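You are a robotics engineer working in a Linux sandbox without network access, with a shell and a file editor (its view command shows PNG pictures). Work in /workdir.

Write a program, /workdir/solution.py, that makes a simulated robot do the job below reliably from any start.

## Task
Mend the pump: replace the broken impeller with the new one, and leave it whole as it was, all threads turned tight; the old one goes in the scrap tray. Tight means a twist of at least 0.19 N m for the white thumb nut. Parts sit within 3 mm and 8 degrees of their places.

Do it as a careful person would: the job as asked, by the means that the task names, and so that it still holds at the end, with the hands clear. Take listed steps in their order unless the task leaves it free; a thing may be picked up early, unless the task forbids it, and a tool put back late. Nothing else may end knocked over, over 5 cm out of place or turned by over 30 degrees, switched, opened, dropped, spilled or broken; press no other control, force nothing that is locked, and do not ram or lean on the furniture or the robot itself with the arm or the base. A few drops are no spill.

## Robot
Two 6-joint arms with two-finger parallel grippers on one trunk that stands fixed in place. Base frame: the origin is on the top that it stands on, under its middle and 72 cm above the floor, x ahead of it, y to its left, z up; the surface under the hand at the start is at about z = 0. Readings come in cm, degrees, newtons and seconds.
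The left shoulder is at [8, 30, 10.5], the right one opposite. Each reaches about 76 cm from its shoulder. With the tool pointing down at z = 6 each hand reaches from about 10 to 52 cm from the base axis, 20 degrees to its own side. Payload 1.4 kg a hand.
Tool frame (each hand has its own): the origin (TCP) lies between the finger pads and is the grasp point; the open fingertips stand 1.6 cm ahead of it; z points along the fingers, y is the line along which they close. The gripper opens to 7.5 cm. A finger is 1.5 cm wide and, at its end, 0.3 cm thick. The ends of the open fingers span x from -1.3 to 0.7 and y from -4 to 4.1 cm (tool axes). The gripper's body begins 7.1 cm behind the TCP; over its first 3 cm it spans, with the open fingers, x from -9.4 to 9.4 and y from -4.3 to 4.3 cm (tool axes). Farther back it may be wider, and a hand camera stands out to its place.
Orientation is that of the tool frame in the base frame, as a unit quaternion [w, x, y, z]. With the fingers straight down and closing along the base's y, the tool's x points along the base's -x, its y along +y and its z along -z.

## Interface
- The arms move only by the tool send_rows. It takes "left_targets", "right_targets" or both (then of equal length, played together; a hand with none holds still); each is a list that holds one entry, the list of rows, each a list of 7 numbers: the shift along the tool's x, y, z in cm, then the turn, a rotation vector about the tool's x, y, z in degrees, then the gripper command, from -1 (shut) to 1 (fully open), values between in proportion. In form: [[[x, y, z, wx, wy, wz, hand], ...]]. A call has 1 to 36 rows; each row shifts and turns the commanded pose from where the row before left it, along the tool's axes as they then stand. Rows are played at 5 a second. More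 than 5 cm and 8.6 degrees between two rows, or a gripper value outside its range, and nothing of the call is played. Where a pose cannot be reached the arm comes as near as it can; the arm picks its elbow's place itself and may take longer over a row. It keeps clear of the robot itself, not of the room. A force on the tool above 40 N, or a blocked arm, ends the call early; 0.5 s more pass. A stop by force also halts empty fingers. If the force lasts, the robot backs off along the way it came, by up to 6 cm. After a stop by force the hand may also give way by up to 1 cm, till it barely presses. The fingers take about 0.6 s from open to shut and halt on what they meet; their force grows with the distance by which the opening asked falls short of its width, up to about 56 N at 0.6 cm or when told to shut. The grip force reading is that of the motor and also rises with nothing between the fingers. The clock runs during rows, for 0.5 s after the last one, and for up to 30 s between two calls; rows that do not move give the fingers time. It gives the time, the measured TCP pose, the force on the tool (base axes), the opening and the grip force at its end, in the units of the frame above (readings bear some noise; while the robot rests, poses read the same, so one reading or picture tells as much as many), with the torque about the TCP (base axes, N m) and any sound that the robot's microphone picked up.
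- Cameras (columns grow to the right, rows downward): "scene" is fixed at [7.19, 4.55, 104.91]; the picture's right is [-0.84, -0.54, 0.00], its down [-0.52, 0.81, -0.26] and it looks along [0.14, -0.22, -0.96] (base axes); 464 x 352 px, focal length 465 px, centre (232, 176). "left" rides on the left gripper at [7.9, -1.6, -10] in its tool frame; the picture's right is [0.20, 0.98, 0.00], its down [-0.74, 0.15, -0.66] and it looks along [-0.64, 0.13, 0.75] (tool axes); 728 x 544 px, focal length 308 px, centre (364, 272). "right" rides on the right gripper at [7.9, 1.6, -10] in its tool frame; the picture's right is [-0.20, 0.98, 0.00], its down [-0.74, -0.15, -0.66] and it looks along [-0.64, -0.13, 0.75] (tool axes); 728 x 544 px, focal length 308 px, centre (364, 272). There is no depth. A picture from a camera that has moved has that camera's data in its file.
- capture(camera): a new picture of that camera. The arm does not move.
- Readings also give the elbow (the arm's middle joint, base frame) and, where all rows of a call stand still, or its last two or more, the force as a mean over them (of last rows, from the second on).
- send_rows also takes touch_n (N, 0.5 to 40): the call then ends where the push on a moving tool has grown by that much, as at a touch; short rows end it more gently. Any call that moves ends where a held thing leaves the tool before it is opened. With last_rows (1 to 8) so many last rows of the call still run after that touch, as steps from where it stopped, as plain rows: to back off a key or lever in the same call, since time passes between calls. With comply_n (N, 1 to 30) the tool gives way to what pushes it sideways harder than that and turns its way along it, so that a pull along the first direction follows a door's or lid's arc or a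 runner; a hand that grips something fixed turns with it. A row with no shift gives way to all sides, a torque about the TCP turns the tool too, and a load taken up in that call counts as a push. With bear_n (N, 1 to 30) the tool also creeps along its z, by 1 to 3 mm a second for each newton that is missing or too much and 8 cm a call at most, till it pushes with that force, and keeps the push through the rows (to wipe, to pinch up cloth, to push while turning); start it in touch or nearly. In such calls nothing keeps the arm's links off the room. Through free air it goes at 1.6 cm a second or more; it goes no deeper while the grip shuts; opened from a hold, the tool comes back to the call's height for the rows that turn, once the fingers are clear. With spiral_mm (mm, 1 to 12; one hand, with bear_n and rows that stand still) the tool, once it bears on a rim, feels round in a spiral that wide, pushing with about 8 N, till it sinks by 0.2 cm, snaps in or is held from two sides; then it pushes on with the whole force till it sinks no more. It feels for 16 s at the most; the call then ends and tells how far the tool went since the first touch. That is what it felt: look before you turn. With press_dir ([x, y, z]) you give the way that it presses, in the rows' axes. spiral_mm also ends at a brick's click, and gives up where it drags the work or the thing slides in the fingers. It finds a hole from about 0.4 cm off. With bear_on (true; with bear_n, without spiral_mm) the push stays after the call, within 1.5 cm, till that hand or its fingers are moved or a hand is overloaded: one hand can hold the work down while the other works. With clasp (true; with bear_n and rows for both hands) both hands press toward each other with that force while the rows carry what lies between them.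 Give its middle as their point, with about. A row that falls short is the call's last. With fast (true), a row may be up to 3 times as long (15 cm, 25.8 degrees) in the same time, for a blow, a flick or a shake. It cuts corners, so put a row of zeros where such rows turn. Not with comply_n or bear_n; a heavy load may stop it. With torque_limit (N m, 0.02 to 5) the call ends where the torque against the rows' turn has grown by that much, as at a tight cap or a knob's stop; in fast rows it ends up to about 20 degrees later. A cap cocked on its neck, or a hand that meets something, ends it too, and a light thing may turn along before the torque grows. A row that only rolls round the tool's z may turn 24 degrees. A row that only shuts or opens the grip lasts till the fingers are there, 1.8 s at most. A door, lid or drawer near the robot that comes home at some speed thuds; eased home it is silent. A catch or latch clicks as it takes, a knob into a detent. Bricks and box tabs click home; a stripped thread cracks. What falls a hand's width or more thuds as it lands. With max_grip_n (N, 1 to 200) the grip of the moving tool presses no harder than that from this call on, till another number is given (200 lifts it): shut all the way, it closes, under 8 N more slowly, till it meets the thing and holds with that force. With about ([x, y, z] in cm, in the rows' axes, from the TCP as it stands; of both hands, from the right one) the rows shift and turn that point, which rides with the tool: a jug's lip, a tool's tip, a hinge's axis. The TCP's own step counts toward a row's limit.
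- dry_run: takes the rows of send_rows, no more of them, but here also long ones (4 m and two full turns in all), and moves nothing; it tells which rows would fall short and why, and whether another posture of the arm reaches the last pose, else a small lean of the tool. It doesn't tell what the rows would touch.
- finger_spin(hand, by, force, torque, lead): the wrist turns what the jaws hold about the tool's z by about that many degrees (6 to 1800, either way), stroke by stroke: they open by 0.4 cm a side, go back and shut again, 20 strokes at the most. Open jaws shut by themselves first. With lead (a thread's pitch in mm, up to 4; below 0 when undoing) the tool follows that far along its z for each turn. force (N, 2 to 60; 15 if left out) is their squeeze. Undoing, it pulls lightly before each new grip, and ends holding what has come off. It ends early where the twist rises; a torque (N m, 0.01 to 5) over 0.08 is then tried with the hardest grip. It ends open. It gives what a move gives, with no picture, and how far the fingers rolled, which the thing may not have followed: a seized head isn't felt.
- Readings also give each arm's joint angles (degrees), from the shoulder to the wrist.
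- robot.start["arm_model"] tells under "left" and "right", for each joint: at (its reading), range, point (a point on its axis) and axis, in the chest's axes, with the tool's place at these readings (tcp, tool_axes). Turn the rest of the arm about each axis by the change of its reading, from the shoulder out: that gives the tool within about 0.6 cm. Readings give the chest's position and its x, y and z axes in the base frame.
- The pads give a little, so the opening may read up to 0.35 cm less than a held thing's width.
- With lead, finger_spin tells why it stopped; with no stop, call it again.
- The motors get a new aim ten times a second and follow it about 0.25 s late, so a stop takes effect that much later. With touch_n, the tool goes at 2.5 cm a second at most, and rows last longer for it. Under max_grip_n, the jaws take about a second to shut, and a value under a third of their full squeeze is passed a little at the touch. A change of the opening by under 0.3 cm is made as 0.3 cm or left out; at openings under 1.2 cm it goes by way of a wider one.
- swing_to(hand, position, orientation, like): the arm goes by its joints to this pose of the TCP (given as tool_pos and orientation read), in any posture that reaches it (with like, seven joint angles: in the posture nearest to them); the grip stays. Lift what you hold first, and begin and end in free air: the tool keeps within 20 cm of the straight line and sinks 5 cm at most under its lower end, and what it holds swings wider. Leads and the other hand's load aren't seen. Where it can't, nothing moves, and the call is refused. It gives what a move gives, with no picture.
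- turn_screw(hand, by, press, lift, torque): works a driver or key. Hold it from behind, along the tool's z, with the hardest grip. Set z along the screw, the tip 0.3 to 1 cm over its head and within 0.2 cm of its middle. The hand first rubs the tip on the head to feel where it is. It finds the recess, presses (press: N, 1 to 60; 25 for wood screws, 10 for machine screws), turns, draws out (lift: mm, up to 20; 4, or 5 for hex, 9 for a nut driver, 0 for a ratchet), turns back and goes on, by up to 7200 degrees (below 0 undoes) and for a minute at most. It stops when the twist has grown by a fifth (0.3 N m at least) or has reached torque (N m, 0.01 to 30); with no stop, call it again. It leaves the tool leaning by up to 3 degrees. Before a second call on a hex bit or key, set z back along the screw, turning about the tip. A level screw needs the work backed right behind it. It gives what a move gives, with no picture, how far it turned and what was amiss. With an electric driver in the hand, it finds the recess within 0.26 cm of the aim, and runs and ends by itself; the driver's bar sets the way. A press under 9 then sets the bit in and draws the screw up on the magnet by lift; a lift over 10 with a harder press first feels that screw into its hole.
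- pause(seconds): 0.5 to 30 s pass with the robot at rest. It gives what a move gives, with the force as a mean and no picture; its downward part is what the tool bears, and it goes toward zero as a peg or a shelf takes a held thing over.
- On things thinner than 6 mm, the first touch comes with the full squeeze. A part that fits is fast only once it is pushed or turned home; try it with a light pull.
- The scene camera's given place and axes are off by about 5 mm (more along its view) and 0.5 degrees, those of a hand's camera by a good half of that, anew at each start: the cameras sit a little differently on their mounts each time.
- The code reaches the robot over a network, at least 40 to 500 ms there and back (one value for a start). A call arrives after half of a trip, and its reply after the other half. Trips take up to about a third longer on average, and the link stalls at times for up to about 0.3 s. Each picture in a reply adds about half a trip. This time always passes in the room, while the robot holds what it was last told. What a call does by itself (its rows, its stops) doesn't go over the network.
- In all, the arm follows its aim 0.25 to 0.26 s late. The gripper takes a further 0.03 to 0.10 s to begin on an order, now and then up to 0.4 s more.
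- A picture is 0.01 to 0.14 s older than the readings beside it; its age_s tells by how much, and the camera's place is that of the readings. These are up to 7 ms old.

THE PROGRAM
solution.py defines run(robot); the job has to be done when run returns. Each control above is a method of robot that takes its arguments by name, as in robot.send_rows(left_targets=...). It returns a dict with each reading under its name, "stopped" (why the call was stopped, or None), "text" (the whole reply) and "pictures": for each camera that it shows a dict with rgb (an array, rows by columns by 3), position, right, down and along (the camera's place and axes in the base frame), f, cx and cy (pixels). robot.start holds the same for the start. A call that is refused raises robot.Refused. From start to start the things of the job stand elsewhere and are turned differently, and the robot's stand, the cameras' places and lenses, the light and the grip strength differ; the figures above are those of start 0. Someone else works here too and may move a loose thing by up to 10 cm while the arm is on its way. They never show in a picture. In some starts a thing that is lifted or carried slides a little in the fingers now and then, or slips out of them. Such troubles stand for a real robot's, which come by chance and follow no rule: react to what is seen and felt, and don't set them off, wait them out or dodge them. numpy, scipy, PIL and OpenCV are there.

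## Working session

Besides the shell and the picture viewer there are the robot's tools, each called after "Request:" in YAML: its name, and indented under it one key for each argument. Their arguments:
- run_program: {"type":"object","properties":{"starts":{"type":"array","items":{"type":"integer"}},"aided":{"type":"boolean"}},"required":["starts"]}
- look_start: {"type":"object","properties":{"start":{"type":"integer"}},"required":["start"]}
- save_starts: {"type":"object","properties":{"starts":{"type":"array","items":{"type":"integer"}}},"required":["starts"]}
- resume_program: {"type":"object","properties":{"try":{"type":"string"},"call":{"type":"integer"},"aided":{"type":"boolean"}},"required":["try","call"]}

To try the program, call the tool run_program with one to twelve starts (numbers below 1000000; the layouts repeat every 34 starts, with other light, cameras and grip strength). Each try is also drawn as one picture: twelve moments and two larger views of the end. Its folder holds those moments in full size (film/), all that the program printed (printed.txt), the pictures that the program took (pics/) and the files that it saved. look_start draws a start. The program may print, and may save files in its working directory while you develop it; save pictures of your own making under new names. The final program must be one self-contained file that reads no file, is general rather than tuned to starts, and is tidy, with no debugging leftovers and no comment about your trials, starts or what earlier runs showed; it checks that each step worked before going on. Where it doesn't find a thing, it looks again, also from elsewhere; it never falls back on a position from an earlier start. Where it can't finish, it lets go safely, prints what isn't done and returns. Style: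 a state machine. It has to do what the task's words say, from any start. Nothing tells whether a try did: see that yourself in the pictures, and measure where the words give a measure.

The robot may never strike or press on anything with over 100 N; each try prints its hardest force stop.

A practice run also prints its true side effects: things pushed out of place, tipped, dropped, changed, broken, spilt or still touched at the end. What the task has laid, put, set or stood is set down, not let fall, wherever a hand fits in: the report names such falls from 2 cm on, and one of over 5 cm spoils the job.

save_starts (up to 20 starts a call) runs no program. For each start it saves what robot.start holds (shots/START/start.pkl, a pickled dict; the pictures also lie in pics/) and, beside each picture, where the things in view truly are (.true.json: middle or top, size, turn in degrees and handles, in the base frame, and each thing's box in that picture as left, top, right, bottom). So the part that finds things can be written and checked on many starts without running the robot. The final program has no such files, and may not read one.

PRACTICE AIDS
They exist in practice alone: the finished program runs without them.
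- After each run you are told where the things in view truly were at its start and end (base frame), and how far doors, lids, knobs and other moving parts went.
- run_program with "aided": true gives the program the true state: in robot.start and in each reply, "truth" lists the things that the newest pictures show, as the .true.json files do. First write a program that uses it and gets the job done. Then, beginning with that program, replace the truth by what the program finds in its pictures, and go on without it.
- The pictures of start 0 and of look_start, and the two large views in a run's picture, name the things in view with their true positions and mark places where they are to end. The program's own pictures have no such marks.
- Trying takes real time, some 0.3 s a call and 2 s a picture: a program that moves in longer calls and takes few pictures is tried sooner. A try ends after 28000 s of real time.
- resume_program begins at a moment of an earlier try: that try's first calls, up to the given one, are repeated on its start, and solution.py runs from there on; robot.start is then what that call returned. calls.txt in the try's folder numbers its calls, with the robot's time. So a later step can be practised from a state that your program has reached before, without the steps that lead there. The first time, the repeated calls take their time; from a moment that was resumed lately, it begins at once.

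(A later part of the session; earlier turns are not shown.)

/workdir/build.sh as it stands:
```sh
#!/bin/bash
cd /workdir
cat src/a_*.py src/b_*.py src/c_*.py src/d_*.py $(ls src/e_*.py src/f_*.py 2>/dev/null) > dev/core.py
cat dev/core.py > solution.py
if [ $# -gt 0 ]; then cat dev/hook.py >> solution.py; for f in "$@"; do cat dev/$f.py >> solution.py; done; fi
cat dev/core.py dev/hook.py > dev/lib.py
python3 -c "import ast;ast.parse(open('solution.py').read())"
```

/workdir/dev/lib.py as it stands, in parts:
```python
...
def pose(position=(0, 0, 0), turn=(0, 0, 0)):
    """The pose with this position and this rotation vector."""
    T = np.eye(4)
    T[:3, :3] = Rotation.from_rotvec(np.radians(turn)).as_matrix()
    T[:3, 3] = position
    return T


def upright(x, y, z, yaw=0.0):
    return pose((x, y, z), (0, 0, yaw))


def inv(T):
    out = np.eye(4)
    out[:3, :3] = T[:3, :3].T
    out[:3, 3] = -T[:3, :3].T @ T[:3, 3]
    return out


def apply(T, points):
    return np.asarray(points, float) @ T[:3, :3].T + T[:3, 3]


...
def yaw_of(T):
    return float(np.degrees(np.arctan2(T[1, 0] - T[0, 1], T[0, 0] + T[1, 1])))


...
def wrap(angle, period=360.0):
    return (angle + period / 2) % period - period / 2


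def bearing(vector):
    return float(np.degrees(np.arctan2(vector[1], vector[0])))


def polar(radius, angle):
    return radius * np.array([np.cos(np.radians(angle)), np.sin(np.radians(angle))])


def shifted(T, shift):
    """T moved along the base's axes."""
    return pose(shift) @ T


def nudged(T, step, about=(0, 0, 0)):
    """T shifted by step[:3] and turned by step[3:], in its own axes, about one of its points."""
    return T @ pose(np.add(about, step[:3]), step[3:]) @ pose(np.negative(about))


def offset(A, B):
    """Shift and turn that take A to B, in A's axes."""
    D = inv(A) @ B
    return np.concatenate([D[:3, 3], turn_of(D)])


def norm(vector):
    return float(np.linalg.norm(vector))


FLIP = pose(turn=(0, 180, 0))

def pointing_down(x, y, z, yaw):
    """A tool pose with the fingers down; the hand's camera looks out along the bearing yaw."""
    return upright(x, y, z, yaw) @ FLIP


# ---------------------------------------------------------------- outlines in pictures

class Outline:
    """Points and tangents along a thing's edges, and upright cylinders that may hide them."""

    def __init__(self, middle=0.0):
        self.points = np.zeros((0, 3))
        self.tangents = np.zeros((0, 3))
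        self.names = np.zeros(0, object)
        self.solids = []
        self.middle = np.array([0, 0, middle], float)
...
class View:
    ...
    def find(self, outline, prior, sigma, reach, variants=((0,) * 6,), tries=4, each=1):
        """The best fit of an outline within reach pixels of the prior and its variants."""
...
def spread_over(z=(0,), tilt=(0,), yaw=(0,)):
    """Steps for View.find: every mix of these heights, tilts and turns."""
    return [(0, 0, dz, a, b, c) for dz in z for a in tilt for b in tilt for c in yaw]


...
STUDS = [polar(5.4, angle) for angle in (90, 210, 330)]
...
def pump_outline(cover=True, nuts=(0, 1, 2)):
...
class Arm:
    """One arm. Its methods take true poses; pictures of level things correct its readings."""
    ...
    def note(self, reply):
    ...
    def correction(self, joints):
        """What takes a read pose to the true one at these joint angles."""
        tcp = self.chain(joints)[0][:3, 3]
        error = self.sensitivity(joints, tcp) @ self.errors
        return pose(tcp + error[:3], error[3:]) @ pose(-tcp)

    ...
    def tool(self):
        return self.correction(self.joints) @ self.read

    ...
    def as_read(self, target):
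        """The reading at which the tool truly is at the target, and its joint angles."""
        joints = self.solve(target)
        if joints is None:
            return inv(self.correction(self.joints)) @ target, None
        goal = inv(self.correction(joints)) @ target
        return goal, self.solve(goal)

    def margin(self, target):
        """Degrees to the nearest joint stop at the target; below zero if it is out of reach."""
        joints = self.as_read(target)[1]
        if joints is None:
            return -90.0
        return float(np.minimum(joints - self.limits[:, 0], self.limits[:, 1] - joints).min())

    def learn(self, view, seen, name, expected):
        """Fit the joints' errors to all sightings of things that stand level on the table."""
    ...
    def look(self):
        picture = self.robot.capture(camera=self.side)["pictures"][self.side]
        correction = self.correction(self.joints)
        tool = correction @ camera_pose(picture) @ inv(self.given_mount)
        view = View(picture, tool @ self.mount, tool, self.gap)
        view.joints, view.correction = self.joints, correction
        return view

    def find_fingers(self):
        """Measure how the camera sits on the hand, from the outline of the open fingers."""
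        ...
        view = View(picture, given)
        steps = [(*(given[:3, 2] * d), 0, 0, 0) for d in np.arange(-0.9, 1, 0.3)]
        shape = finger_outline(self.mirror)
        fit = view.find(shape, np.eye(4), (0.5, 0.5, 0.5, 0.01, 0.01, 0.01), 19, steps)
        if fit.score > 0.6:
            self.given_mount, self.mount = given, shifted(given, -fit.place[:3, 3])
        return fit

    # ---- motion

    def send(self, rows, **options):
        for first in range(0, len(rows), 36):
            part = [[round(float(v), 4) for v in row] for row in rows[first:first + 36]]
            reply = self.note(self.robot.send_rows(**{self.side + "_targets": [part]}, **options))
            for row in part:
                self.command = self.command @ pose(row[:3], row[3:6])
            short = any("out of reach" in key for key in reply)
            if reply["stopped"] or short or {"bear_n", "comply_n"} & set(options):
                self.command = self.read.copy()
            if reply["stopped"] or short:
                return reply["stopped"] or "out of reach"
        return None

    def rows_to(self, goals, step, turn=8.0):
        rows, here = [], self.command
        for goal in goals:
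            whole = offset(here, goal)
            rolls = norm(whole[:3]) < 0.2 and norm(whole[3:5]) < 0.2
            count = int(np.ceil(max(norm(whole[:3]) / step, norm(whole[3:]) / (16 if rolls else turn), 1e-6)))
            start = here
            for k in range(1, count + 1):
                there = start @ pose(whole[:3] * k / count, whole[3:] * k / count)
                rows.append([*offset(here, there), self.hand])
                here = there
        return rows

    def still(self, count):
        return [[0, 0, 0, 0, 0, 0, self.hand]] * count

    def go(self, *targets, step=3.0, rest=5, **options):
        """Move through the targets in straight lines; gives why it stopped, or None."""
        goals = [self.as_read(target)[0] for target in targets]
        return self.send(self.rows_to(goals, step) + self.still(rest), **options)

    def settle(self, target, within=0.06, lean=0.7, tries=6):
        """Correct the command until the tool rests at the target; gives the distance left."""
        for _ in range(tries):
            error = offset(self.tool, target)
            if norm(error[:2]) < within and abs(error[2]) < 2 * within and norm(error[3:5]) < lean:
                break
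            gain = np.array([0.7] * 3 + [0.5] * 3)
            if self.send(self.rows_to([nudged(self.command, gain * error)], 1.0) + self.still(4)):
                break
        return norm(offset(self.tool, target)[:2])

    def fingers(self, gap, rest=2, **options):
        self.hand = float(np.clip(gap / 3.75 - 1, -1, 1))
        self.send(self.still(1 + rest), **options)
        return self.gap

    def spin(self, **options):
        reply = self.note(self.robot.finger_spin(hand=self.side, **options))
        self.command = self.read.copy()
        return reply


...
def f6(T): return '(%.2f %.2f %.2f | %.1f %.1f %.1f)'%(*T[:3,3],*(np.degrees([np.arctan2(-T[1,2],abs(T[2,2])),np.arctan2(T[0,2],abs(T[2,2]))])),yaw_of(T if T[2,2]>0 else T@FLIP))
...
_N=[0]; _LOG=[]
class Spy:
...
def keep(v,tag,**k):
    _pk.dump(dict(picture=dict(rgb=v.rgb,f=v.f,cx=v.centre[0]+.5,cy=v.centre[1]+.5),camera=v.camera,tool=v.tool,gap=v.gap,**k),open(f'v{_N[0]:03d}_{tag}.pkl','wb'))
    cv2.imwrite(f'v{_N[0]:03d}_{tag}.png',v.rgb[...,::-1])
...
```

```bash
cd /workdir; python3 - <<'E'
import re
s=open('src/d_arm.py').read()
a=s.index('    # ---- motion')
s=s[:a]+'''    # ---- motion

    def rows(self, steps, shift, turn):
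        """Rows from the present command on. A step is a pose, an opening (float) or a wait (int)."""
        rows, here, hand = [], self.command, self.hand
        for step in steps:
            if isinstance(step, int):
                rows += [[0.0] * 6 + [hand]] * step
            elif isinstance(step, float):
                hand = round(float(np.clip(step / 3.75 - 1, -1, 1)), 2)
                rows.append([0.0] * 6 + [hand])
            else:
                start, whole = here, offset(here, self.as_read(step)[0])
                count = int(np.ceil(max(norm(whole[:3]) / shift, norm(whole[3:]) / turn, 1e-6)))
                for k in range(1, count + 1):
                    row = np.round(offset(here, start @ pose(whole[:3] * k / count, whole[3:] * k / count)), 2)
                    rows.append([*map(float, row), hand])
                    here = here @ pose(row[:3], row[3:])
        return rows

    def go(self, *steps, shift=3.0, turn=8.0, **options):
        """Play the steps, with straight lines between poses; gives why it stopped, or None."""
        rows = self.rows(steps, shift, turn)
        if turn > 8.5:
            options["fast"] = True
        for first in range(0, len(rows), 36):
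            part = rows[first:first + 36]
            reply = self.note(self.robot.send_rows(**{self.side + "_targets": [part]}, **options))
            for row in part:
                self.command = self.command @ pose(row[:3], row[3:6])
            self.hand = part[-1][6]
            stop = reply["stopped"] or next((key for key in reply if "out of reach" in key), None)
            if stop or {"bear_n", "comply_n"} & set(options):
                self.command = self.read.copy()
            if stop:
                return stop
        return None

    @property
    def aim(self):
        """The true pose that the present command stands for."""
        return self.correction(self.joints) @ self.command

    def settle(self, target, within=0.06, lean=0.7, tries=6):
        """Correct the command until the tool rests at the target; gives the distance left."""
        for _ in range(tries):
            error = offset(self.tool, target)
            away = target[:3, 3] - self.tool[:3, 3]
            if norm(away[:2]) < within and abs(away[2]) < 2 * within and norm(error[3:]) < lean:
                break
            if self.go(nudged(self.aim, error * np.repeat([0.7, 0.5], 3)), 3):
                break
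        return norm((target - self.tool)[:2, 3])


'''
open('src/d_arm.py','w').write(s)
s=open('src/a_geometry.py').read()
a=s.index('def pointing_down')
s=s[:a]+'''def pointing_down(x, y, z, yaw):
    """A tool pose with the fingers down; the hand's camera looks out along the bearing yaw."""
    return upright(x, y, z, yaw) @ FLIP


# Leaning by 15 degrees keeps the fingers' slanted backs clear of the pump and eases the wrist.
LEANING = pose((-0.38, 0, 1.70), (0, -15, 0)) @ FLIP


def gripping(x, y, z, yaw):
    """A leaning tool pose with the pads round the upright line (x, y) and the tips at height z."""
    return upright(x, y, z, yaw) @ LEANING


'''
open('src/a_geometry.py','w').write(s)
E
cat > dev/xc.py <<'E'
FREE=(2,2,2,5,5,5)
def setup(robot,side=None):
    T=[t for t in robot.start['truth'] if t['name']=='drain pump body'][0]
    P0=upright(*T['centre'][:2],0,T['yaw']); c=P0[:2,3]
    a=Arm(robot,side or ('right' if c[1]<1 else 'left'))
    y0=bearing(c-a.base)
    a.go(gripping(*a.read[:2,3],13,0),gripping(*(a.base+polar(28,y0/2)),14,y0/2),4)
    f=a.find_fingers(); print('fingers',round(f.score,2),f.place[:3,3])
    P=P0
    for i,dy in enumerate((-70,0,70)):
        a.go(gripping(*c,13.3,y0+dy),6); v=a.look()
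        f=v.find(pump_outline(),P,FREE,60 if i==0 else 19,spread_over((-.7,0,.7),(-4,0,4),(-4,0,4)) if i==0 else spread_over())
        P=a.learn(v,f.place,'pump',P0); print('pump',round(f.score,2),f6(f.place),f6(P)); keep(v,'pump')
    return a,P,y0
def see(a,P,shape,tag):
    v=a.look(); f=v.find(shape,P,(.5,.5,.5,1,1,1),12); print('  see',tag,round(f.score,2),f.count,f6(f.place)); keep(v,tag,P=f.place); return f.place,v
E
cat > dev/x4.py <<'E'
def run(robot):
    robot=Spy(robot); a,P,y0=setup(robot)
    var=int(abs(P[0,3]*0+[t for t in robot.start['truth'] if t['name']=='drain pump body'][0]['yaw']))
    k=max(range(3),key=lambda k:abs(wrap(yaw_of(P)+bearing(STUDS[k])-y0)))
    mid=bearing(apply(P,(*STUDS[k],0))[:2]-a.base)-yaw_of(P)
    lo,hi=mid-100,mid+100
    def at(z,ang): return P@gripping(*STUDS[k],z,ang)
    def arc(z0,z1,a0,a1,rate):
        n=int(np.ceil(abs(a1-a0)/rate)); return [at(z0+(z1-z0)*i/n,a0+(a1-a0)*i/n) for i in range(1,n+1)]
    def rel(tag):
        T=inv(P@upright(*STUDS[k],0,mid))@a.tool@inv(LEANING); C=inv(P@upright(*STUDS[k],0,mid))@a.aim@inv(LEANING)
        c=apply(P,(*STUDS[k],0))
        tt=[(t['centre'],t['yaw'],t['tilt']) for t in robot.truth if 'centre' in t and ('body' in t['name'] or ('nut' in t['name'] and norm(np.array(t['centre'][:2])-c[:2])<3))]
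        print(f"   {tag} #{_N[0]} t={a.reply['clock']} {f6(T)} cz={C[2,3]:.2f} F={a.force} Tz={a.torque[2]} gap={a.gap} gf={a.reply[a.side+'_finger_force']} {a.reply['stopped'] or ''} {a.reply.get('sound','')} {tt}".replace(', ',','))
        return T
    z=8.8; rate={101:14,35:20}.get(var,10)
    a.go(3.8,at(13,mid),at(11,mid),4)
    P,v=see(a,P,pump_outline(),'hover')
    a.go(*arc(11,11,mid,lo,20),2,turn=24); a.go(at(z,lo),4,shift=1); rel('ready')
    P,v=see(a,P,pump_outline(),'ready')
    dz=(hi-lo)/3600
    for i in range(16):
        a.go(at(z,lo),1,0.0,*arc(z,z+dz,lo,hi,rate),1,turn=24); z+=dz; T1=rel('turned')
        if i>=8:
            a.go(at(z+.4,hi),3,shift=.2); T2=rel('pull')
            if T2[2,3]-T1[2,3]>.25:
                a.go(at(z+.8,hi),3,shift=.2); T2=rel('pull2')
                if T2[2,3]-T1[2,3]>.55: break
        a.go(at(z,hi),3.8,*arc(z,z,hi,lo,22),2,turn=24); rel('back')
        if i%4==3: P,v=see(a,P,pump_outline(),'ready')
    a.go(at(z+2,hi),4); rel('up')
    P,v=see(a,P,pump_outline(nuts=[j for j in range(3) if j!=k]),'off')
    a.go(*arc(z+2,z+2,hi,mid,20),4,turn=24)
    P,v=see(a,P,pump_outline(nuts=[j for j in range(3) if j!=k]),'off')
    a.go(*arc(z+2,z+2,mid,hi,20),2,turn=24)
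    a.go(at(z+.4,hi),4); a.settle(at(z+.4,hi)); rel('over')
    P,v=see(a,P,pump_outline(nuts=[j for j in range(3) if j!=k]),'over')
    a.settle(at(z+.4,hi)); rel('over')
    a.go(at(z-.15,hi),3,shift=.1); rel('down')
    for i in range(16):
        a.go(at(z-.1,hi),1,0.0,*arc(z-.1,z-.1-dz,hi,lo,rate if i<8 else 8),1,turn=24 if i<8 else 8.4,**({'torque_limit':.25} if i>=8 else {})); z-=dz; T1=rel('turned')
        if a.reply['stopped']:
            a.go(4); rel('held')
            break
        if i<2:
            a.go(at(z+.3,lo),3,shift=.2); T2=rel('pull')
        z=max(z,8.85)
        a.go(at(z,lo),3.8,*arc(z,z,lo,hi,22),2,turn=24); rel('back')
    a.go(3.8,3); rel('open')
    a.go(shifted(a.aim,(0,0,3)),4); see(a,P,pump_outline(),'end')
E
./build.sh xc x4; python3 - <<'E'
import sys,json,glob,pickle
sys.path.insert(0,'/workdir/dev')
from lib import *
class R: pass
r=R(); r.start=pickle.load(open('/workdir/shots/3/start.pkl','rb')); a=Arm(r,'right')
for rr in (12,16,20,25,30,35,40,45,50,55):
    print(rr,[max([z for z in np.arange(0,22,.5) if a.margin(gripping(*(a.base+polar(rr,30)),z,30+d))>1] or [-1]) for d in (-110,-60,0,60,110)], a.as_read(gripping(*(a.base+polar(rr,30)),9,30))[1], a.as_read(gripping(*(a.base+polar(rr,30)),9,140))[1])
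E
```

```text
12 [np.float64(8.5), np.float64(13.5), np.float64(17.0), np.float64(13.5), np.float64(8.5)] [ 29.99 -40.57 134.06  71.51  90.    -0.01] [  28.04  -32.52  130.59   87.67   76.12 -112.66]
16 [np.float64(10.5), np.float64(16.0), np.float64(19.0), np.float64(16.0), np.float64(10.5)] [ 29.99 -30.75 130.28  65.48  90.    -0.01] [  28.52  -23.04  125.74   82.91   76.07 -112.16]
20 [np.float64(12.0), np.float64(17.5), np.float64(20.5), np.float64(17.5), np.float64(12.0)] [ 29.99 -21.26 125.15  61.12  90.    -0.  ] [  28.82  -13.88  119.61   79.81   76.04 -111.86]
25 [np.float64(12.5), np.float64(18.0), np.float64(21.5), np.float64(18.0), np.float64(12.5)] [ 30.    -9.88 116.97  57.92  90.    -0.  ] [  29.05   -2.84  110.25   78.07   76.02 -111.62]
30 [np.float64(12.5), np.float64(18.0), np.float64(21.5), np.float64(18.0), np.float64(12.5)] [ 30.     1.08 106.91  57.02  90.    -0.  ] [  29.21    8.     98.9    78.54   76.   -111.46]
35 [np.float64(11.5), np.float64(17.0), np.float64(20.5), np.float64(17.0), np.float64(11.5)] [30.   11.93 94.75 58.32 90.    0.  ] [  29.32   19.08   85.1    81.23   75.99 -111.34]
40 [np.float64(9.0), np.float64(15.0), np.float64(18.0), np.float64(15.0), np.float64(9.0)] [30.   23.26 79.85 61.9  90.    0.  ] [  29.41   31.3    67.45   86.64   75.98 -111.26]
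45 [np.float64(5.0), np.float64(11.5), np.float64(14.5), np.float64(11.5), np.float64(5.0)] [30.   36.3  60.02 68.68 90.    0.  ] [  29.47   48.07   39.29   98.01   75.98 -111.19]
50 [-1, np.float64(5.0), np.float64(8.5), np.float64(5.0), -1] None None
55 [-1, -1, -1, -1, -1] None None
```

Request:
run_program:
  starts: [3,0,8]
  aided: true

```text
start 3: the program ran to its end; ended at 244 s after 81 calls; force stops 0; side effects: none; picture: runs/010_start3/film.png
truly, at the start (base frame, cm): drain pump body middle [26.7, -6.6, 5.2], turned -101.0 degrees; new impeller middle [23.9, 23.7, 1.9], turned -91.0 degrees; grey pump cover middle [27.8, -6.8, 10.0], turned -101.0 degrees; orange shaft cap middle [26.7, -6.6, 10.3], turned -101.0 degrees; white thumb nut middle [32.0, -7.6, 9.2], turned -101.0 degrees; white thumb nut middle [24.9, -1.5, 9.2], turned -101.0 degrees; white thumb nut middle [23.2, -10.7, 9.2], turned -101.0 degrees; scrap tray top [22.9, -29.5, 0.4], turned -77.0 degrees; blue spares tray middle [23.9, 23.7, 0.6], turned -91.0 degrees; scrap tray middle [22.9, -29.5, 1.3], turned -77.0 degrees; pump leaflet middle [58.4, -3.6, 13.3], turned -92.0 degrees
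truly, at the end (base frame, cm): drain pump body middle [26.7, -6.6, 5.2], turned -101.0 degrees; new impeller middle [23.9, 23.7, 1.9], turned -91.0 degrees; grey pump cover middle [27.8, -6.8, 10.0], turned -101.0 degrees; orange shaft cap middle [26.7, -6.6, 10.3], turned -101.0 degrees; white thumb nut middle [32.0, -7.6, 9.2], turned -100.0 degrees; white thumb nut middle [24.9, -1.5, 9.2], turned -100.0 degrees; white thumb nut middle [23.2, -10.7, 9.3], turned -87.0 degrees; scrap tray top [22.9, -29.5, 0.4], turned -77.0 degrees; blue spares tray middle [23.9, 23.7, 0.6], turned -91.0 degrees; scrap tray middle [22.9, -29.5, 1.3], turned -77.0 degrees; pump leaflet middle [58.4, -3.6, 13.3], turned -92.0 degrees
2,-10.7,9.6],14.0,0)]
   back #66 t=185.5 (0.08 -0.11 9.14 | -0.3 -0.0 99.3) cz=9.14 F=[-1.7 -0.2  0.3] Tz=-0.07 gap=3.76 gf=0.0   [([26.7,-6.6,5.2],-101.0,0),([23.2,-10.7,9.6],13.0,0)]
   turned #67 t=190.2 (0.01 0.36 9.05 | 1.2 -0.0 -99.1) cz=8.97 F=[-2.1 -2.2  1.6] Tz=0.09 gap=2.32 gf=52.4   [([26.7,-6.6,5.2],-101.0,0),([23.2,-10.7,9.5],175.0,0)]
   back #68 t=193.9 (-0.03 -0.13 9.08 | -0.5 -0.1 99.3) cz=9.07 F=[-3.5 -1.  -0.7] Tz=-0.03 gap=3.84 gf=0.0   [([26.7,-6.6,5.2],-101.0,0),([23.2,-10.7,9.5],174.0,0)]
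   turned #69 t=198.6 (0.01 0.34 8.99 | 1.4 -0.1 -98.5) cz=8.91 F=[-1.9 -1.1  1.2] Tz=0.04 gap=2.39 gf=53.2   [([26.7,-6.6,5.2],-101.0,0),([23.2,-10.7,9.5],-24.0,0)]
   back #70 t=202.2 (-0.02 -0.13 9.03 | -0.5 -0.1 99.2) cz=9.02 F=[-1.5 -1.2 -1.3] Tz=-0.04 gap=3.76 gf=0.0   [([26.7,-6.6,5.2],-101.0,0),([23.2,-10.7,9.5],-25.0,0)]
   turned #71 t=206.9 (0.00 0.43 8.95 | 1.5 -0.0 -98.8) cz=8.86 F=[-2.  -0.8  2.3] Tz=0.08 gap=2.36 gf=52.9   [([26.7,-6.6,5.2],-101.0,0),([23.2,-10.7,9.4],137.0,0)]
   back #72 t=210.4 (-0.08 -0.27 9.03 | -0.4 -0.0 99.2) cz=8.96 F=[-1.9 -1.7 -1.5] Tz=-0.05 gap=3.76 gf=0.1   [([26.7,-6.6,5.2],-101.0,0),([23.2,-10.7,9.4],137.0,0)]
   turned #73 t=217.5 (-0.02 0.48 8.89 | 1.6 -0.1 -99.1) cz=8.81 F=[-1.3 -1.3  2.3] Tz=0.06 gap=2.32 gf=53.2   [([26.7,-6.6,5.2],-101.0,0),([23.2,-10.7,9.4],-63.0,0)]
   back #74 t=221.2 (-0.13 -0.19 8.85 | -0.4 0.1 99.2) cz=8.90 F=[-1.4 -1.9 -1. ] Tz=0.0 gap=3.84 gf=0.1   [([26.7,-6.6,5.2],-101.0,0),([23.2,-10.7,9.4],-65.0,0)]
   turned #75 t=228.3 (-0.00 0.42 8.75 | 1.6 -0.0 -99.2) cz=8.75 F=[-3.  -2.3 -0.1] Tz=0.06 gap=2.39 gf=52.7   [([26.7,-6.6,5.2],-101.0,0),([23.2,-10.7,9.3],96.0,0)]
   back #76 t=232.0 (-0.03 -0.12 8.82 | -0.5 -0.1 99.2) cz=8.85 F=[-2.2 -1.6 -0.8] Tz=-0.04 gap=3.8 gf=0.1   [([26.7,-6.6,5.2],-101.0,0),([23.2,-10.7,9.3],96.0,0)]
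   turned #77 t=238.8 (-0.01 0.36 8.80 | 1.0 0.1 -87.3) cz=8.80 F=[-0.2  1.7  2.5] Tz=-0.29 gap=2.36 gf=52.9 stopped in row 28 (right hand): the torque grew by the amount asked; the commanded pose is now the measured one  [([26.7,-6.6,5.2],-101.0,0),([23.2,-10.7,9.3],-88.0,0)]
   held #78 t=240.2 (-0.01 0.37 8.80 | 0.9 0.1 -86.8) cz=8.80 F=[0.4 2.3 2.4] Tz=-0.19 gap=2.36 gf=52.8   [([26.7,-6.6,5.2],-101.0,0),([23.2,-10.7,9.3],-87.0,0)]
   open #79 t=241.8 (-0.11 0.39 8.79 | 1.0 0.4 -85.7) cz=8.80 F=[0.1 1.7 2.1] Tz=-0.05 gap=3.72 gf=0.1   [([26.7,-6.6,5.2],-101.0,0),([23.2,-10.7,9.3],-87.0,0)]
  see end 0.77 311 (25.98 -6.78 -0.03 | -0.3 0.1 -100.6)

start 0: the program ran to its end; ended at 235 s after 81 calls; force stops 0; side effects: none; picture: runs/010_start0/film.png
truly, at the start (base frame, cm): drain pump body middle [21.7, -16.0, 5.2], turned -35.0 degrees; new impeller middle [24.2, 13.2, 1.9], turned -74.0 degrees; grey pump cover middle [22.3, -15.1, 10.0], turned -35.0 degrees; orange shaft cap middle [21.7, -16.0, 10.3], turned -35.0 degrees; white thumb nut middle [24.8, -11.6, 9.2], turned -35.0 degrees; white thumb nut middle [16.3, -15.5, 9.2], turned -35.0 degrees; white thumb nut middle [23.9, -20.9, 9.2], turned -35.0 degrees; scrap tray middle [22.7, -38.0, 1.3], turned -75.0 degrees; pump leaflet middle [58.2, -14.3, 13.3], turned -92.0 degrees; blue spares tray middle [24.2, 13.2, 0.6], turned -74.0 degrees
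truly, at the end (base frame, cm): drain pump body middle [21.6, -15.8, 5.2], turned -37.0 degrees; new impeller middle [24.2, 13.2, 1.9], turned -74.0 degrees; grey pump cover middle [22.3, -14.9, 10.0], turned -37.0 degrees; orange shaft cap middle [21.6, -15.8, 10.3], turned -37.0 degrees; white thumb nut middle [24.9, -11.4, 9.2], turned -37.0 degrees; white thumb nut middle [16.3, -15.1, 9.3], turned -19.0 degrees; white thumb nut middle [23.8, -20.7, 9.2], turned -37.0 degrees; scrap tray top [22.7, -38.0, 0.4], turned -75.0 degrees; blue spares tray middle [24.2, 13.2, 0.6], turned -74.0 degrees; scrap tray middle [22.7, -38.0, 1.3], turned -75.0 degrees; pump leaflet middle [58.2, -14.3, 13.3], turned -92.0 degrees
0),([16.3,-15.1,9.6],74.0,0)]
   back #66 t=178.4 (0.03 -0.17 9.06 | -0.7 -0.2 99.6) cz=9.13 F=[-1.8 -2.4 -1.4] Tz=-0.01 gap=3.79 gf=0.1   [([21.7,-15.8,5.2],-37.0,0),([16.3,-15.1,9.6],73.0,0)]
   turned #67 t=182.2 (0.00 0.43 8.96 | 1.4 0.1 -98.5) cz=8.97 F=[-2.4 -1.6  0. ] Tz=0.06 gap=2.34 gf=55.7   [([21.7,-15.8,5.2],-37.0,0),([16.3,-15.1,9.5],-124.0,0)]
   back #68 t=186.0 (0.06 -0.16 9.03 | -0.5 -0.1 99.3) cz=9.07 F=[-0.6 -0.7 -1.8] Tz=-0.01 gap=3.82 gf=0.2   [([21.7,-15.8,5.2],-37.0,0),([16.3,-15.1,9.5],-125.0,0)]
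   turned #69 t=189.8 (-0.03 0.42 8.90 | 1.2 -0.0 -98.2) cz=8.92 F=[ 0.1 -0.2 -0.6] Tz=0.11 gap=2.37 gf=56.4   [([21.7,-15.8,5.2],-37.0,0),([16.3,-15.1,9.5],36.0,0)]
   back #70 t=193.6 (0.08 -0.25 8.97 | -0.4 -0.2 99.7) cz=9.01 F=[-2.3  0.3 -1.9] Tz=-0.02 gap=3.78 gf=0.0   [([21.7,-15.8,5.2],-37.0,0),([16.3,-15.1,9.5],35.0,0)]
   turned #71 t=197.4 (0.00 0.50 8.85 | 1.2 0.0 -98.6) cz=8.87 F=[-1.1  1.   3.8] Tz=0.05 gap=2.38 gf=56.4   [([21.7,-15.8,5.2],-37.0,0),([16.3,-15.1,9.4],-163.0,0)]
   back #72 t=201.2 (0.02 -0.22 8.91 | -0.5 -0.1 99.7) cz=8.95 F=[-2.5 -0.6 -1.6] Tz=0.03 gap=3.78 gf=0.1   [([21.7,-15.8,5.2],-37.0,0),([16.3,-15.1,9.4],-164.0,0)]
   turned #73 t=208.0 (-0.00 0.48 8.80 | 1.2 -0.1 -98.6) cz=8.81 F=[0.3 1.2 3.2] Tz=0.09 gap=2.32 gf=55.9   [([21.6,-15.8,5.2],-37.0,0),([16.3,-15.1,9.4],-2.0,0)]
   back #74 t=211.8 (0.09 -0.11 8.88 | -0.4 -0.2 99.3) cz=8.91 F=[ 0.3  0.2 -1.7] Tz=-0.02 gap=3.82 gf=0.1   [([21.6,-15.8,5.2],-37.0,0),([16.3,-15.1,9.4],-3.0,0)]
   turned #75 t=218.7 (-0.03 0.33 8.78 | 1.0 0.1 -98.8) cz=8.75 F=[-1.2 -0.8  4.9] Tz=0.05 gap=2.38 gf=55.9   [([21.6,-15.8,5.2],-37.0,0),([16.3,-15.1,9.3],158.0,0)]
   back #76 t=222.4 (0.12 -0.24 8.74 | -0.5 -0.4 99.5) cz=8.84 F=[-2.2  0.4 -0.6] Tz=-0.03 gap=3.78 gf=0.1   [([21.6,-15.8,5.2],-37.0,0),([16.3,-15.1,9.3],157.0,0)]
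   turned #77 t=229.2 (-0.08 0.38 8.73 | 1.1 0.1 -79.9) cz=8.73 F=[0.5 4.5 1. ] Tz=-0.23 gap=2.35 gf=55.6 stopped in row 27 (right hand): the torque grew by the amount asked; the commanded pose is now the measured one  [([21.6,-15.8,5.2],-37.0,0),([16.3,-15.1,9.3],-19.0,0)]
   held #78 t=230.8 (-0.08 0.38 8.73 | 1.1 0.2 -79.2) cz=8.73 F=[0.4 2.6 0.8] Tz=-0.2 gap=2.35 gf=56.0   [([21.6,-15.8,5.2],-37.0,0),([16.3,-15.1,9.3],-19.0,0)]
   open #79 t=232.6 (-0.12 0.37 8.72 | 0.9 0.3 -78.5) cz=8.73 F=[ 0.1 -0.3  0.4] Tz=-0.04 gap=3.74 gf=0.1   [([21.6,-15.8,5.2],-37.0,0),([16.3,-15.1,9.3],-19.0,0)]
  see end 0.84 329 (22.15 -16.00 0.09 | 0.0 0.1 -36.3)

start 8: the program ran to its end; ended at 278 s after 88 calls; force stops 1, the hardest at 42 N; side effects: none; picture: runs/010_start8/film.png
truly, at the start (base frame, cm): drain pump body middle [24.1, 19.6, 5.2], turned -26.0 degrees; new impeller middle [25.7, 44.4, 1.9], turned -100.0 degrees; grey pump cover middle [24.6, 20.6, 10.0], turned -26.0 degrees; white thumb nut middle [26.5, 24.4, 9.2], turned -26.0 degrees; white thumb nut middle [18.7, 19.2, 9.2], turned -26.0 degrees; white thumb nut middle [27.2, 15.1, 9.2], turned -26.0 degrees; scrap tray top [23.9, -9.6, 0.4], turned -118.0 degrees; pump leaflet middle [59.7, 16.6, 13.3], turned -86.0 degrees; blue spares tray middle [25.7, 44.4, 0.6], turned -100.0 degrees; scrap tray middle [23.9, -9.6, 1.3], turned -118.0 degrees
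truly, at the end (base frame, cm): drain pump body middle [23.9, 20.1, 5.2], turned -29.0 degrees; new impeller middle [25.7, 44.4, 1.9], turned -100.0 degrees; grey pump cover middle [24.4, 21.1, 10.0], turned -29.0 degrees; orange shaft cap middle [23.9, 20.1, 10.3], turned -29.0 degrees; white thumb nut middle [26.5, 24.8, 9.2], turned -29.0 degrees; white thumb nut middle [18.5, 20.0, 9.2], turned -74.0 degrees; white thumb nut middle [26.7, 15.5, 9.2], turned -29.0 degrees; scrap tray top [23.9, -9.6, 0.4], turned -118.0 degrees; scrap tray middle [23.9, -9.6, 1.3], turned -118.0 degrees; blue spares tray middle [25.7, 44.4, 0.6], turned -100.0 degrees; pump leaflet middle [59.7, 16.6, 13.3], turned -86.0 degrees
5.0   [([23.9,20.1,5.2],-29.0,0),([18.5,20.0,9.5],-111.0,0)]
   back #73 t=218.3 (-0.22 -0.14 9.12 | -0.2 0.6 99.3) cz=9.07 F=[ 0.1  2.1 -1.7] Tz=-0.03 gap=3.78 gf=0.1   [([23.9,20.1,5.2],-29.0,0),([18.5,20.0,9.5],-111.0,0)]
   turned #74 t=224.0 (-0.05 0.46 9.03 | 1.4 0.3 -98.8) cz=8.90 F=[1.7 0.9 4.4] Tz=0.05 gap=2.33 gf=55.2   [([23.9,20.1,5.2],-29.0,0),([18.5,20.0,9.5],51.0,0)]
   back #75 t=227.7 (-0.12 -0.15 9.09 | -0.5 0.1 99.2) cz=9.01 F=[-0.4  1.2 -0.2] Tz=-0.06 gap=3.84 gf=0.1   [([23.9,20.1,5.2],-29.0,0),([18.5,20.0,9.5],51.0,0)]
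   turned #76 t=233.6 (-0.07 0.53 8.98 | 1.5 0.4 -98.7) cz=8.85 F=[ 1.  -0.7 -0.4] Tz=0.1 gap=2.39 gf=54.3   [([23.9,20.1,5.2],-29.0,0),([18.5,20.0,9.4],-148.0,0)]
   back #77 t=237.3 (-0.21 -0.15 9.06 | -0.3 0.2 99.4) cz=8.96 F=[-1.2  1.5 -1.9] Tz=-0.03 gap=3.78 gf=0.0   [([23.9,20.1,5.2],-29.0,0),([18.5,20.0,9.4],-148.0,0)]
   turned #78 t=244.0 (-0.07 0.44 8.97 | 1.4 0.2 -98.7) cz=8.79 F=[ 1.2 -0.5  3.8] Tz=0.1 gap=2.36 gf=55.2   [([23.9,20.1,5.2],-29.0,0),([18.5,20.0,9.4],16.0,0)]
   back #79 t=247.7 (-0.20 -0.13 8.93 | -0.1 0.4 99.4) cz=8.90 F=[ 0.7  0.7 -1.3] Tz=-0.03 gap=3.75 gf=0.1   [([23.9,20.1,5.2],-29.0,0),([18.5,20.0,9.4],17.0,0)]
   turned #80 t=255.3 (-0.05 0.50 8.88 | 1.5 0.5 -98.9) cz=8.74 F=[-0.4  0.8 -0.3] Tz=0.07 gap=2.36 gf=54.9   [([23.9,20.1,5.2],-29.0,0),([18.5,20.0,9.3],177.0,0)]
   back #81 t=259.0 (-0.25 -0.10 8.90 | -0.3 0.4 99.3) cz=8.84 F=[ 0.2  1.5 -2.3] Tz=-0.02 gap=3.78 gf=0.0   [([23.9,20.1,5.2],-29.0,0),([18.5,20.0,9.3],177.0,0)]
   turned #82 t=266.5 (-0.04 0.44 8.82 | 1.2 0.3 -99.0) cz=8.68 F=[1.2 1.7 1.5] Tz=0.07 gap=2.39 gf=54.9   [([23.9,20.1,5.2],-29.0,0),([18.5,20.0,9.3],-20.0,0)]
   back #83 t=270.0 (-0.19 -0.15 8.88 | -0.4 0.3 99.4) cz=8.84 F=[ 0.4  1.9 -2.8] Tz=-0.07 gap=3.78 gf=0.0   [([23.9,20.1,5.2],-29.0,0),([18.5,20.0,9.3],-20.0,0)]
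   turned #84 t=273.4 (-0.47 0.04 8.86 | 0.2 0.9 45.6) cz=8.86 F=[-0.2  1.3  1.1] Tz=-0.31 gap=2.33 gf=54.9 stopped in row 11 (left hand): the torque grew by the amount asked; the commanded pose is now the measured one  [([23.9,20.1,5.2],-29.0,0),([18.5,20.0,9.3],-75.0,0)]
   held #85 t=274.8 (-0.47 0.03 8.86 | 0.2 0.8 46.4) cz=8.86 F=[-0.6  1.1  0.3] Tz=-0.21 gap=2.33 gf=55.2   [([23.9,20.1,5.2],-29.0,0),([18.5,20.0,9.3],-74.0,0)]
   open #86 t=276.4 (-0.41 0.04 8.85 | 0.1 0.7 47.9) cz=8.86 F=[-0.2 -0.1  0.6] Tz=0.0 gap=3.84 gf=0.1   [([23.9,20.1,5.2],-29.0,0),([18.5,20.0,9.2],-74.0,0)]
  see end 0.79 280 (22.30 19.69 0.13 | -0.1 0.0 -30.3)
```

```bash
cd /workdir; cut -c1-210 runs/010_start3/printed.txt | head -72
```

```text
fingers 0.93 [-0.28 -0.05 -0.1 ]
pump 0.85 (26.85 -5.39 0.24 | 1.7 -1.3 -99.3) (26.20 -6.59 -0.01 | 0.1 -0.0 -99.5)
pump 0.82 (26.43 -6.50 0.08 | 0.5 -0.5 -99.5) (26.04 -6.74 0.02 | 0.2 -0.1 -100.4)
pump 0.89 (26.09 -6.71 -0.02 | 0.4 0.1 -100.4) (26.03 -6.82 -0.01 | 0.2 0.1 -100.6)
  see hover 0.78 267 (25.90 -6.83 -0.02 | -0.1 -0.0 -100.5)
   ready #12 t=23.1 (-0.11 0.03 8.83 | 0.7 0.3 -99.6) cz=8.79 F=[-0.4  0.9  2.2] Tz=0.04 gap=3.8 gf=0.1   [([26.7,-6.6,5.2],-101.0,0),([23.2,-10.7,9.2],-101.0,0)]
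  see ready 0.72 288 (25.96 -6.85 -0.05 | -0.4 0.1 -100.7)
   turned #14 t=28.2 (-0.08 -0.03 8.74 | 0.1 0.5 98.5) cz=8.86 F=[-2.1 -0.8 -4.1] Tz=-0.07 gap=2.36 gf=53.2   [([26.7,-6.6,5.2],-101.0,0),([23.2,-10.7,9.3],99.0,0)]
   back #15 t=31.9 (-0.06 0.23 8.84 | 0.7 0.2 -99.3) cz=8.85 F=[-0.7 -2.8 -1.9] Tz=0.02 gap=3.76 gf=0.1   [([26.7,-6.6,5.2],-101.0,0),([23.2,-10.7,9.3],99.0,0)]
   turned #16 t=36.6 (-0.04 -0.11 8.85 | -0.6 0.1 98.5) cz=8.91 F=[-0.4 -1.8  0.4] Tz=-0.07 gap=2.39 gf=53.4   [([26.7,-6.6,5.2],-101.0,0),([23.2,-10.7,9.4],-63.0,0)]
   back #17 t=40.3 (-0.00 0.20 8.97 | 0.6 0.1 -99.4) cz=8.91 F=[-0.6 -3.2 -1. ] Tz=0.03 gap=3.8 gf=0.0   [([26.7,-6.6,5.2],-101.0,0),([23.2,-10.7,9.4],-62.0,0)]
   turned #18 t=45.1 (-0.05 -0.07 8.97 | -0.4 0.1 99.1) cz=8.97 F=[-1.9 -2.4 -0.1] Tz=-0.06 gap=2.36 gf=53.3   [([26.7,-6.6,5.2],-101.0,0),([23.2,-10.7,9.4],135.0,0)]
   back #19 t=48.8 (-0.08 0.27 9.01 | 0.6 -0.1 -99.3) cz=8.96 F=[-1.9 -3.8 -1.4] Tz=0.04 gap=3.72 gf=0.1   [([26.7,-6.6,5.2],-101.0,0),([23.2,-10.7,9.4],136.0,0)]
   turned #20 t=53.5 (-0.06 -0.13 9.02 | -0.4 0.2 98.8) cz=9.02 F=[-1.2 -1.7 -0.3] Tz=-0.07 gap=2.36 gf=53.2   [([26.7,-6.6,5.2],-101.0,0),([23.2,-10.7,9.5],-25.0,0)]
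   back #21 t=57.2 (-0.01 0.16 9.02 | 0.6 -0.1 -99.4) cz=9.01 F=[-2.  -3.3 -2.3] Tz=0.03 gap=3.76 gf=0.1   [([26.7,-6.6,5.2],-101.0,0),([23.2,-10.7,9.5],-25.0,0)]
  see ready 0.59 297 (25.86 -6.86 -0.05 | -0.5 0.0 -100.5)
   turned #23 t=62.2 (-0.00 -0.09 9.05 | -0.6 -0.0 98.7) cz=9.07 F=[-1.2 -1.6 -0.5] Tz=-0.04 gap=2.39 gf=53.1   [([26.7,-6.6,5.2],-101.0,0),([23.2,-10.7,9.5],173.0,0)]
   back #24 t=65.9 (-0.01 0.25 9.18 | 0.5 0.1 -99.5) cz=9.08 F=[-2.3 -2.8 -2.1] Tz=0.02 gap=3.76 gf=0.1   [([26.7,-6.6,5.2],-101.0,0),([23.2,-10.7,9.5],174.0,0)]
   turned #25 t=70.6 (0.00 -0.28 9.21 | -1.0 0.0 98.5) cz=9.14 F=[-1.1 -0.9  1.3] Tz=-0.09 gap=2.32 gf=52.9   [([26.7,-6.6,5.2],-101.0,0),([23.2,-10.7,9.6],12.0,0)]
   back #26 t=74.3 (-0.05 0.18 8.99 | 0.4 0.1 -99.5) cz=9.14 F=[-2.  -2.8 -2. ] Tz=0.02 gap=3.84 gf=0.1   [([26.7,-6.6,5.2],-101.0,0),([23.2,-10.7,9.6],13.0,0)]
   turned #27 t=79.0 (-0.00 -0.18 9.07 | -0.6 0.3 98.8) cz=9.19 F=[-0.7 -2.2 -7.1] Tz=-0.06 gap=2.39 gf=52.7   [([26.7,-6.6,5.2],-101.0,0),([23.2,-10.7,9.6],-148.0,0)]
   back #28 t=82.7 (-0.02 0.22 9.19 | 0.7 0.0 -99.4) cz=9.18 F=[-1.2 -1.7 -1.3] Tz=-0.01 gap=3.76 gf=0.0   [([26.7,-6.6,5.2],-101.0,0),([23.2,-10.7,9.6],-147.0,0)]
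   turned #29 t=87.4 (0.04 -0.17 9.24 | -1.0 0.3 98.7) cz=9.25 F=[-2.8 -3.1  0.2] Tz=-0.06 gap=2.36 gf=53.1   [([26.7,-6.6,5.2],-101.0,0),([23.2,-10.7,9.7],50.0,0)]
   back #30 t=91.1 (-0.03 0.17 9.22 | 0.6 -0.0 -99.5) cz=9.23 F=[-1.2 -2.8 -1. ] Tz=0.04 gap=3.76 gf=0.1   [([26.7,-6.6,5.2],-101.0,0),([23.2,-10.7,9.7],50.0,0)]
  see ready 0.62 299 (25.89 -6.84 -0.04 | -0.5 0.1 -100.5)
   turned #32 t=96.1 (-0.07 -0.16 9.28 | -0.4 0.3 98.5) cz=9.31 F=[-1.5 -1.  -4.2] Tz=-0.09 gap=2.36 gf=52.9   [([26.7,-6.6,5.2],-101.0,0),([23.2,-10.7,9.7],-111.0,0)]
   pull #33 t=97.8 (-0.09 -0.11 9.33 | -0.4 0.4 99.1) cz=9.70 F=[ -2.7  -2.8 -12.8] Tz=-0.02 gap=2.36 gf=52.9   [([26.7,-6.6,5.2],-101.0,0),([23.2,-10.7,9.7],-110.0,0)]
   back #34 t=101.5 (-0.03 0.14 9.36 | 0.6 0.1 -99.5) cz=9.30 F=[-2.1 -2.8 -1.5] Tz=0.04 gap=3.72 gf=0.0   [([26.7,-6.6,5.2],-101.0,0),([23.2,-10.7,9.7],-109.0,0)]
   turned #35 t=106.2 (-0.00 -0.17 9.36 | -0.5 -0.0 98.7) cz=9.35 F=[-1.9 -1.6 -0.7] Tz=-0.03 gap=2.39 gf=53.5   [([26.7,-6.6,5.2],-101.0,0),([23.2,-10.7,9.8],89.0,0)]
   pull #36 t=108.0 (-0.03 -0.14 9.50 | -0.5 0.3 99.7) cz=9.76 F=[ -3.5  -3.8 -10.8] Tz=-0.05 gap=2.39 gf=52.9   [([26.7,-6.6,5.2],-101.0,0),([23.2,-10.7,9.8],90.0,0)]
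   back #37 t=111.5 (-0.05 0.21 9.38 | 0.6 -0.1 -99.6) cz=9.35 F=[-1.7 -1.4 -0.5] Tz=0.02 gap=3.76 gf=0.0   [([26.7,-6.6,5.2],-101.0,0),([23.2,-10.7,9.8],92.0,0)]
   turned #38 t=116.2 (-0.00 -0.21 9.45 | -0.5 0.1 98.8) cz=9.42 F=[ 0.7 -0.2  0.2] Tz=-0.03 gap=2.36 gf=52.8   [([26.7,-6.6,5.2],-101.0,0),([23.2,-10.7,9.9],-71.0,1)]
   pull #39 t=117.8 (0.08 -0.16 9.73 | -0.3 -0.1 99.5) cz=9.81 F=[-1.3 -1.5 -1.3] Tz=0.0 gap=2.36 gf=53.1   [([26.7,-6.6,5.2],-101.0,0),([23.2,-10.6,10.2],-70.0,1)]
   pull2 #40 t=119.7 (0.05 -0.13 10.16 | -0.3 0.0 99.6) cz=10.21 F=[-1.9 -0.9 -1.3] Tz=-0.01 gap=2.36 gf=52.9   [([26.7,-6.6,5.2],-101.0,0),([23.2,-10.6,10.6],-70.0,1)]
   up #41 t=121.3 (0.10 -0.15 11.37 | -0.3 -0.1 99.6) cz=11.42 F=[-2.  -1.2 -1.7] Tz=-0.03 gap=2.36 gf=52.9   [([26.7,-6.6,5.2],-101.0,0),([23.2,-10.6,11.8],-70.0,1)]
  see off 0.85 282 (25.94 -6.82 -0.04 | 0.1 0.3 -100.5)
  see off 0.84 230 (25.90 -6.86 0.03 | -0.1 0.0 -100.4)
   over #50 t=134.1 (0.03 0.04 9.82 | 0.2 0.0 99.7) cz=9.87 F=[-0.7  0.8 -0.7] Tz=-0.04 gap=2.36 gf=53.3   [([26.7,-6.6,5.2],-101.0,0),([23.0,-10.6,10.3],-70.0,1)]
  see over 0.86 256 (25.97 -6.87 -0.03 | 0.1 0.3 -100.6)
   over #53 t=137.4 (-0.04 -0.02 9.82 | -0.1 0.1 100.5) cz=9.85 F=[-3.  -1.7 -1.2] Tz=-0.03 gap=2.36 gf=53.0   [([26.7,-6.6,5.2],-101.0,0),([23.1,-10.7,10.3],-69.0,1)]
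   down #54 t=139.8 (-0.13 -0.11 9.58 | -0.1 0.2 100.3) cz=9.26 F=[0.8 1.4 9. ] Tz=0.02 gap=2.36 gf=52.8   [([26.7,-6.6,5.2],-101.0,0),([23.1,-10.9,10.1],-69.0,1)]
   turned #55 t=144.3 (-0.00 0.37 9.38 | 1.1 -0.0 -98.8) cz=9.24 F=[-0.7 -0.8  2.2] Tz=0.07 gap=2.36 gf=52.8   [([26.7,-6.6,5.2],-101.0,0),([23.2,-10.7,9.8],90.0,0)]
   pull #56 t=146.2 (-0.01 0.33 9.47 | 0.9 0.3 -99.6) cz=9.66 F=[-2.9 -2.7 -9.7] Tz=0.08 gap=2.36 gf=52.7   [([26.7,-6.6,5.2],-101.0,0),([23.2,-10.7,9.8],89.0,0)]
   back #57 t=149.9 (-0.01 -0.12 9.37 | -0.6 -0.1 99.2) cz=9.35 F=[-2.5 -2.  -1.5] Tz=-0.02 gap=3.76 gf=0.0   [([26.7,-6.6,5.2],-101.0,0),([23.2,-10.7,9.8],89.0,0)]
   turned #58 t=154.8 (0.03 0.48 9.26 | 1.6 -0.1 -98.7) cz=9.19 F=[-1.1 -2.2  2.2] Tz=0.09 gap=2.39 gf=53.7   [([26.7,-6.6,5.2],-101.0,0),([23.2,-10.7,9.7],-109.0,0)]
   pull #59 t=156.6 (-0.02 0.44 9.37 | 1.5 0.3 -99.7) cz=9.60 F=[ 0.4 -1.1 -8.6] Tz=0.01 gap=2.39 gf=53.8   [([26.7,-6.6,5.2],-101.0,0),([23.2,-10.7,9.7],-111.0,0)]
   back #60 t=160.3 (0.01 -0.12 9.32 | -0.6 -0.1 99.2) cz=9.29 F=[-2.5 -2.6 -1.9] Tz=-0.08 gap=3.8 gf=0.1   [([26.7,-6.6,5.2],-101.0,0),([23.2,-10.7,9.7],-111.0,0)]
   turned #61 t=165.1 (0.02 0.46 9.20 | 1.4 -0.2 -98.8) cz=9.14 F=[-2.5 -2.8  1.9] Tz=0.07 gap=2.36 gf=52.5   [([26.7,-6.6,5.2],-101.0,0),([23.2,-10.7,9.7],53.0,0)]
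   back #62 t=168.8 (-0.15 -0.17 9.31 | -0.6 -0.1 99.2) cz=9.23 F=[-2.4 -2.3 -1.4] Tz=-0.05 gap=3.72 gf=0.0   [([26.7,-6.6,5.2],-101.0,0),([23.2,-10.7,9.7],52.0,0)]
   turned #63 t=173.5 (0.02 0.38 9.20 | 1.2 -0.0 -99.1) cz=9.08 F=[-2.6 -1.3  1.5] Tz=0.04 gap=2.36 gf=53.0   [([26.7,-6.6,5.2],-101.0,0),([23.2,-10.7,9.6],-147.0,0)]
   back #64 t=177.2 (-0.01 -0.11 9.12 | -0.3 -0.1 99.2) cz=9.19 F=[-3.  -1.2 -1.1] Tz=-0.07 gap=3.76 gf=0.0   [([26.7,-6.6,5.2],-101.0,0),([23.2,-10.7,9.6],-148.0,0)]
   turned #65 t=181.8 (-0.01 0.38 9.01 | 1.5 -0.1 -99.0) cz=9.03 F=[-1.5 -2.3  1.2] Tz=0.05 gap=2.39 gf=52.8   [([26.7,-6.6,5.2],-101.0,0),([23.2,-10.7,9.6],14.0,0)]
   back #66 t=185.5 (0.08 -0.11 9.14 | -0.3 -0.0 99.3) cz=9.14 F=[-1.7 -0.2  0.3] Tz=-0.07 gap=3.76 gf=0.0   [([26.7,-6.6,5.2],-101.0,0),([23.2,-10.7,9.6],13.0,0)]
   turned #67 t=190.2 (0.01 0.36 9.05 | 1.2 -0.0 -99.1) cz=8.97 F=[-2.1 -2.2  1.6] Tz=0.09 gap=2.32 gf=52.4   [([26.7,-6.6,5.2],-101.0,0),([23.2,-10.7,9.5],175.0,0)]
   back #68 t=193.9 (-0.03 -0.13 9.08 | -0.5 -0.1 99.3) cz=9.07 F=[-3.5 -1.  -0.7] Tz=-0.03 gap=3.84 gf=0.0   [([26.7,-6.6,5.2],-101.0,0),([23.2,-10.7,9.5],174.0,0)]
   turned #69 t=198.6 (0.01 0.34 8.99 | 1.4 -0.1 -98.5) cz=8.91 F=[-1.9 -1.1  1.2] Tz=0.04 gap=2.39 gf=53.2   [([26.7,-6.6,5.2],-101.0,0),([23.2,-10.7,9.5],-24.0,0)]
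   back #70 t=202.2 (-0.02 -0.13 9.03 | -0.5 -0.1 99.2) cz=9.02 F=[-1.5 -1.2 -1.3] Tz=-0.04 gap=3.76 gf=0.0   [([26.7,-6.6,5.2],-101.0,0),([23.2,-10.7,9.5],-25.0,0)]
   turned #71 t=206.9 (0.00 0.43 8.95 | 1.5 -0.0 -98.8) cz=8.86 F=[-2.  -0.8  2.3] Tz=0.08 gap=2.36 gf=52.9   [([26.7,-6.6,5.2],-101.0,0),([23.2,-10.7,9.4],137.0,0)]
   back #72 t=210.4 (-0.08 -0.27 9.03 | -0.4 -0.0 99.2) cz=8.96 F=[-1.9 -1.7 -1.5] Tz=-0.05 gap=3.76 gf=0.1   [([26.7,-6.6,5.2],-101.0,0),([23.2,-10.7,9.4],137.0,0)]
   turned #73 t=217.5 (-0.02 0.48 8.89 | 1.6 -0.1 -99.1) cz=8.81 F=[-1.3 -1.3  2.3] Tz=0.06 gap=2.32 gf=53.2   [([26.7,-6.6,5.2],-101.0,0),([23.2,-10.7,9.4],-63.0,0)]
   back #74 t=221.2 (-0.13 -0.19 8.85 | -0.4 0.1 99.2) cz=8.90 F=[-1.4 -1.9 -1. ] Tz=0.0 gap=3.84 gf=0.1   [([26.7,-6.6,5.2],-101.0,0),([23.2,-10.7,9.4],-65.0,0)]
   turned #75 t=228.3 (-0.00 0.42 8.75 | 1.6 -0.0 -99.2) cz=8.75 F=[-3.  -2.3 -0.1] Tz=0.06 gap=2.39 gf=52.7   [([26.7,-6.6,5.2],-101.0,0),([23.2,-10.7,9.3],96.0,0)]
   back #76 t=232.0 (-0.03 -0.12 8.82 | -0.5 -0.1 99.2) cz=8.85 F=[-2.2 -1.6 -0.8] Tz=-0.04 gap=3.8 gf=0.1   [([26.7,-6.6,5.2],-101.0,0),([23.2,-10.7,9.3],96.0,0)]
   turned #77 t=238.8 (-0.01 0.36 8.80 | 1.0 0.1 -87.3) cz=8.80 F=[-0.2  1.7  2.5] Tz=-0.29 gap=2.36 gf=52.9 stopped in row 28 (right hand): the torque grew by the amount asked; the commanded pose is now the me
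   held #78 t=240.2 (-0.01 0.37 8.80 | 0.9 0.1 -86.8) cz=8.80 F=[0.4 2.3 2.4] Tz=-0.19 gap=2.36 gf=52.8   [([26.7,-6.6,5.2],-101.0,0),([23.2,-10.7,9.3],-87.0,0)]
   open #79 t=241.8 (-0.11 0.39 8.79 | 1.0 0.4 -85.7) cz=8.80 F=[0.1 1.7 2.1] Tz=-0.05 gap=3.72 gf=0.1   [([26.7,-6.6,5.2],-101.0,0),([23.2,-10.7,9.3],-87.0,0)]
  see end 0.77 311 (25.98 -6.78 -0.03 | -0.3 0.1 -100.6)
```

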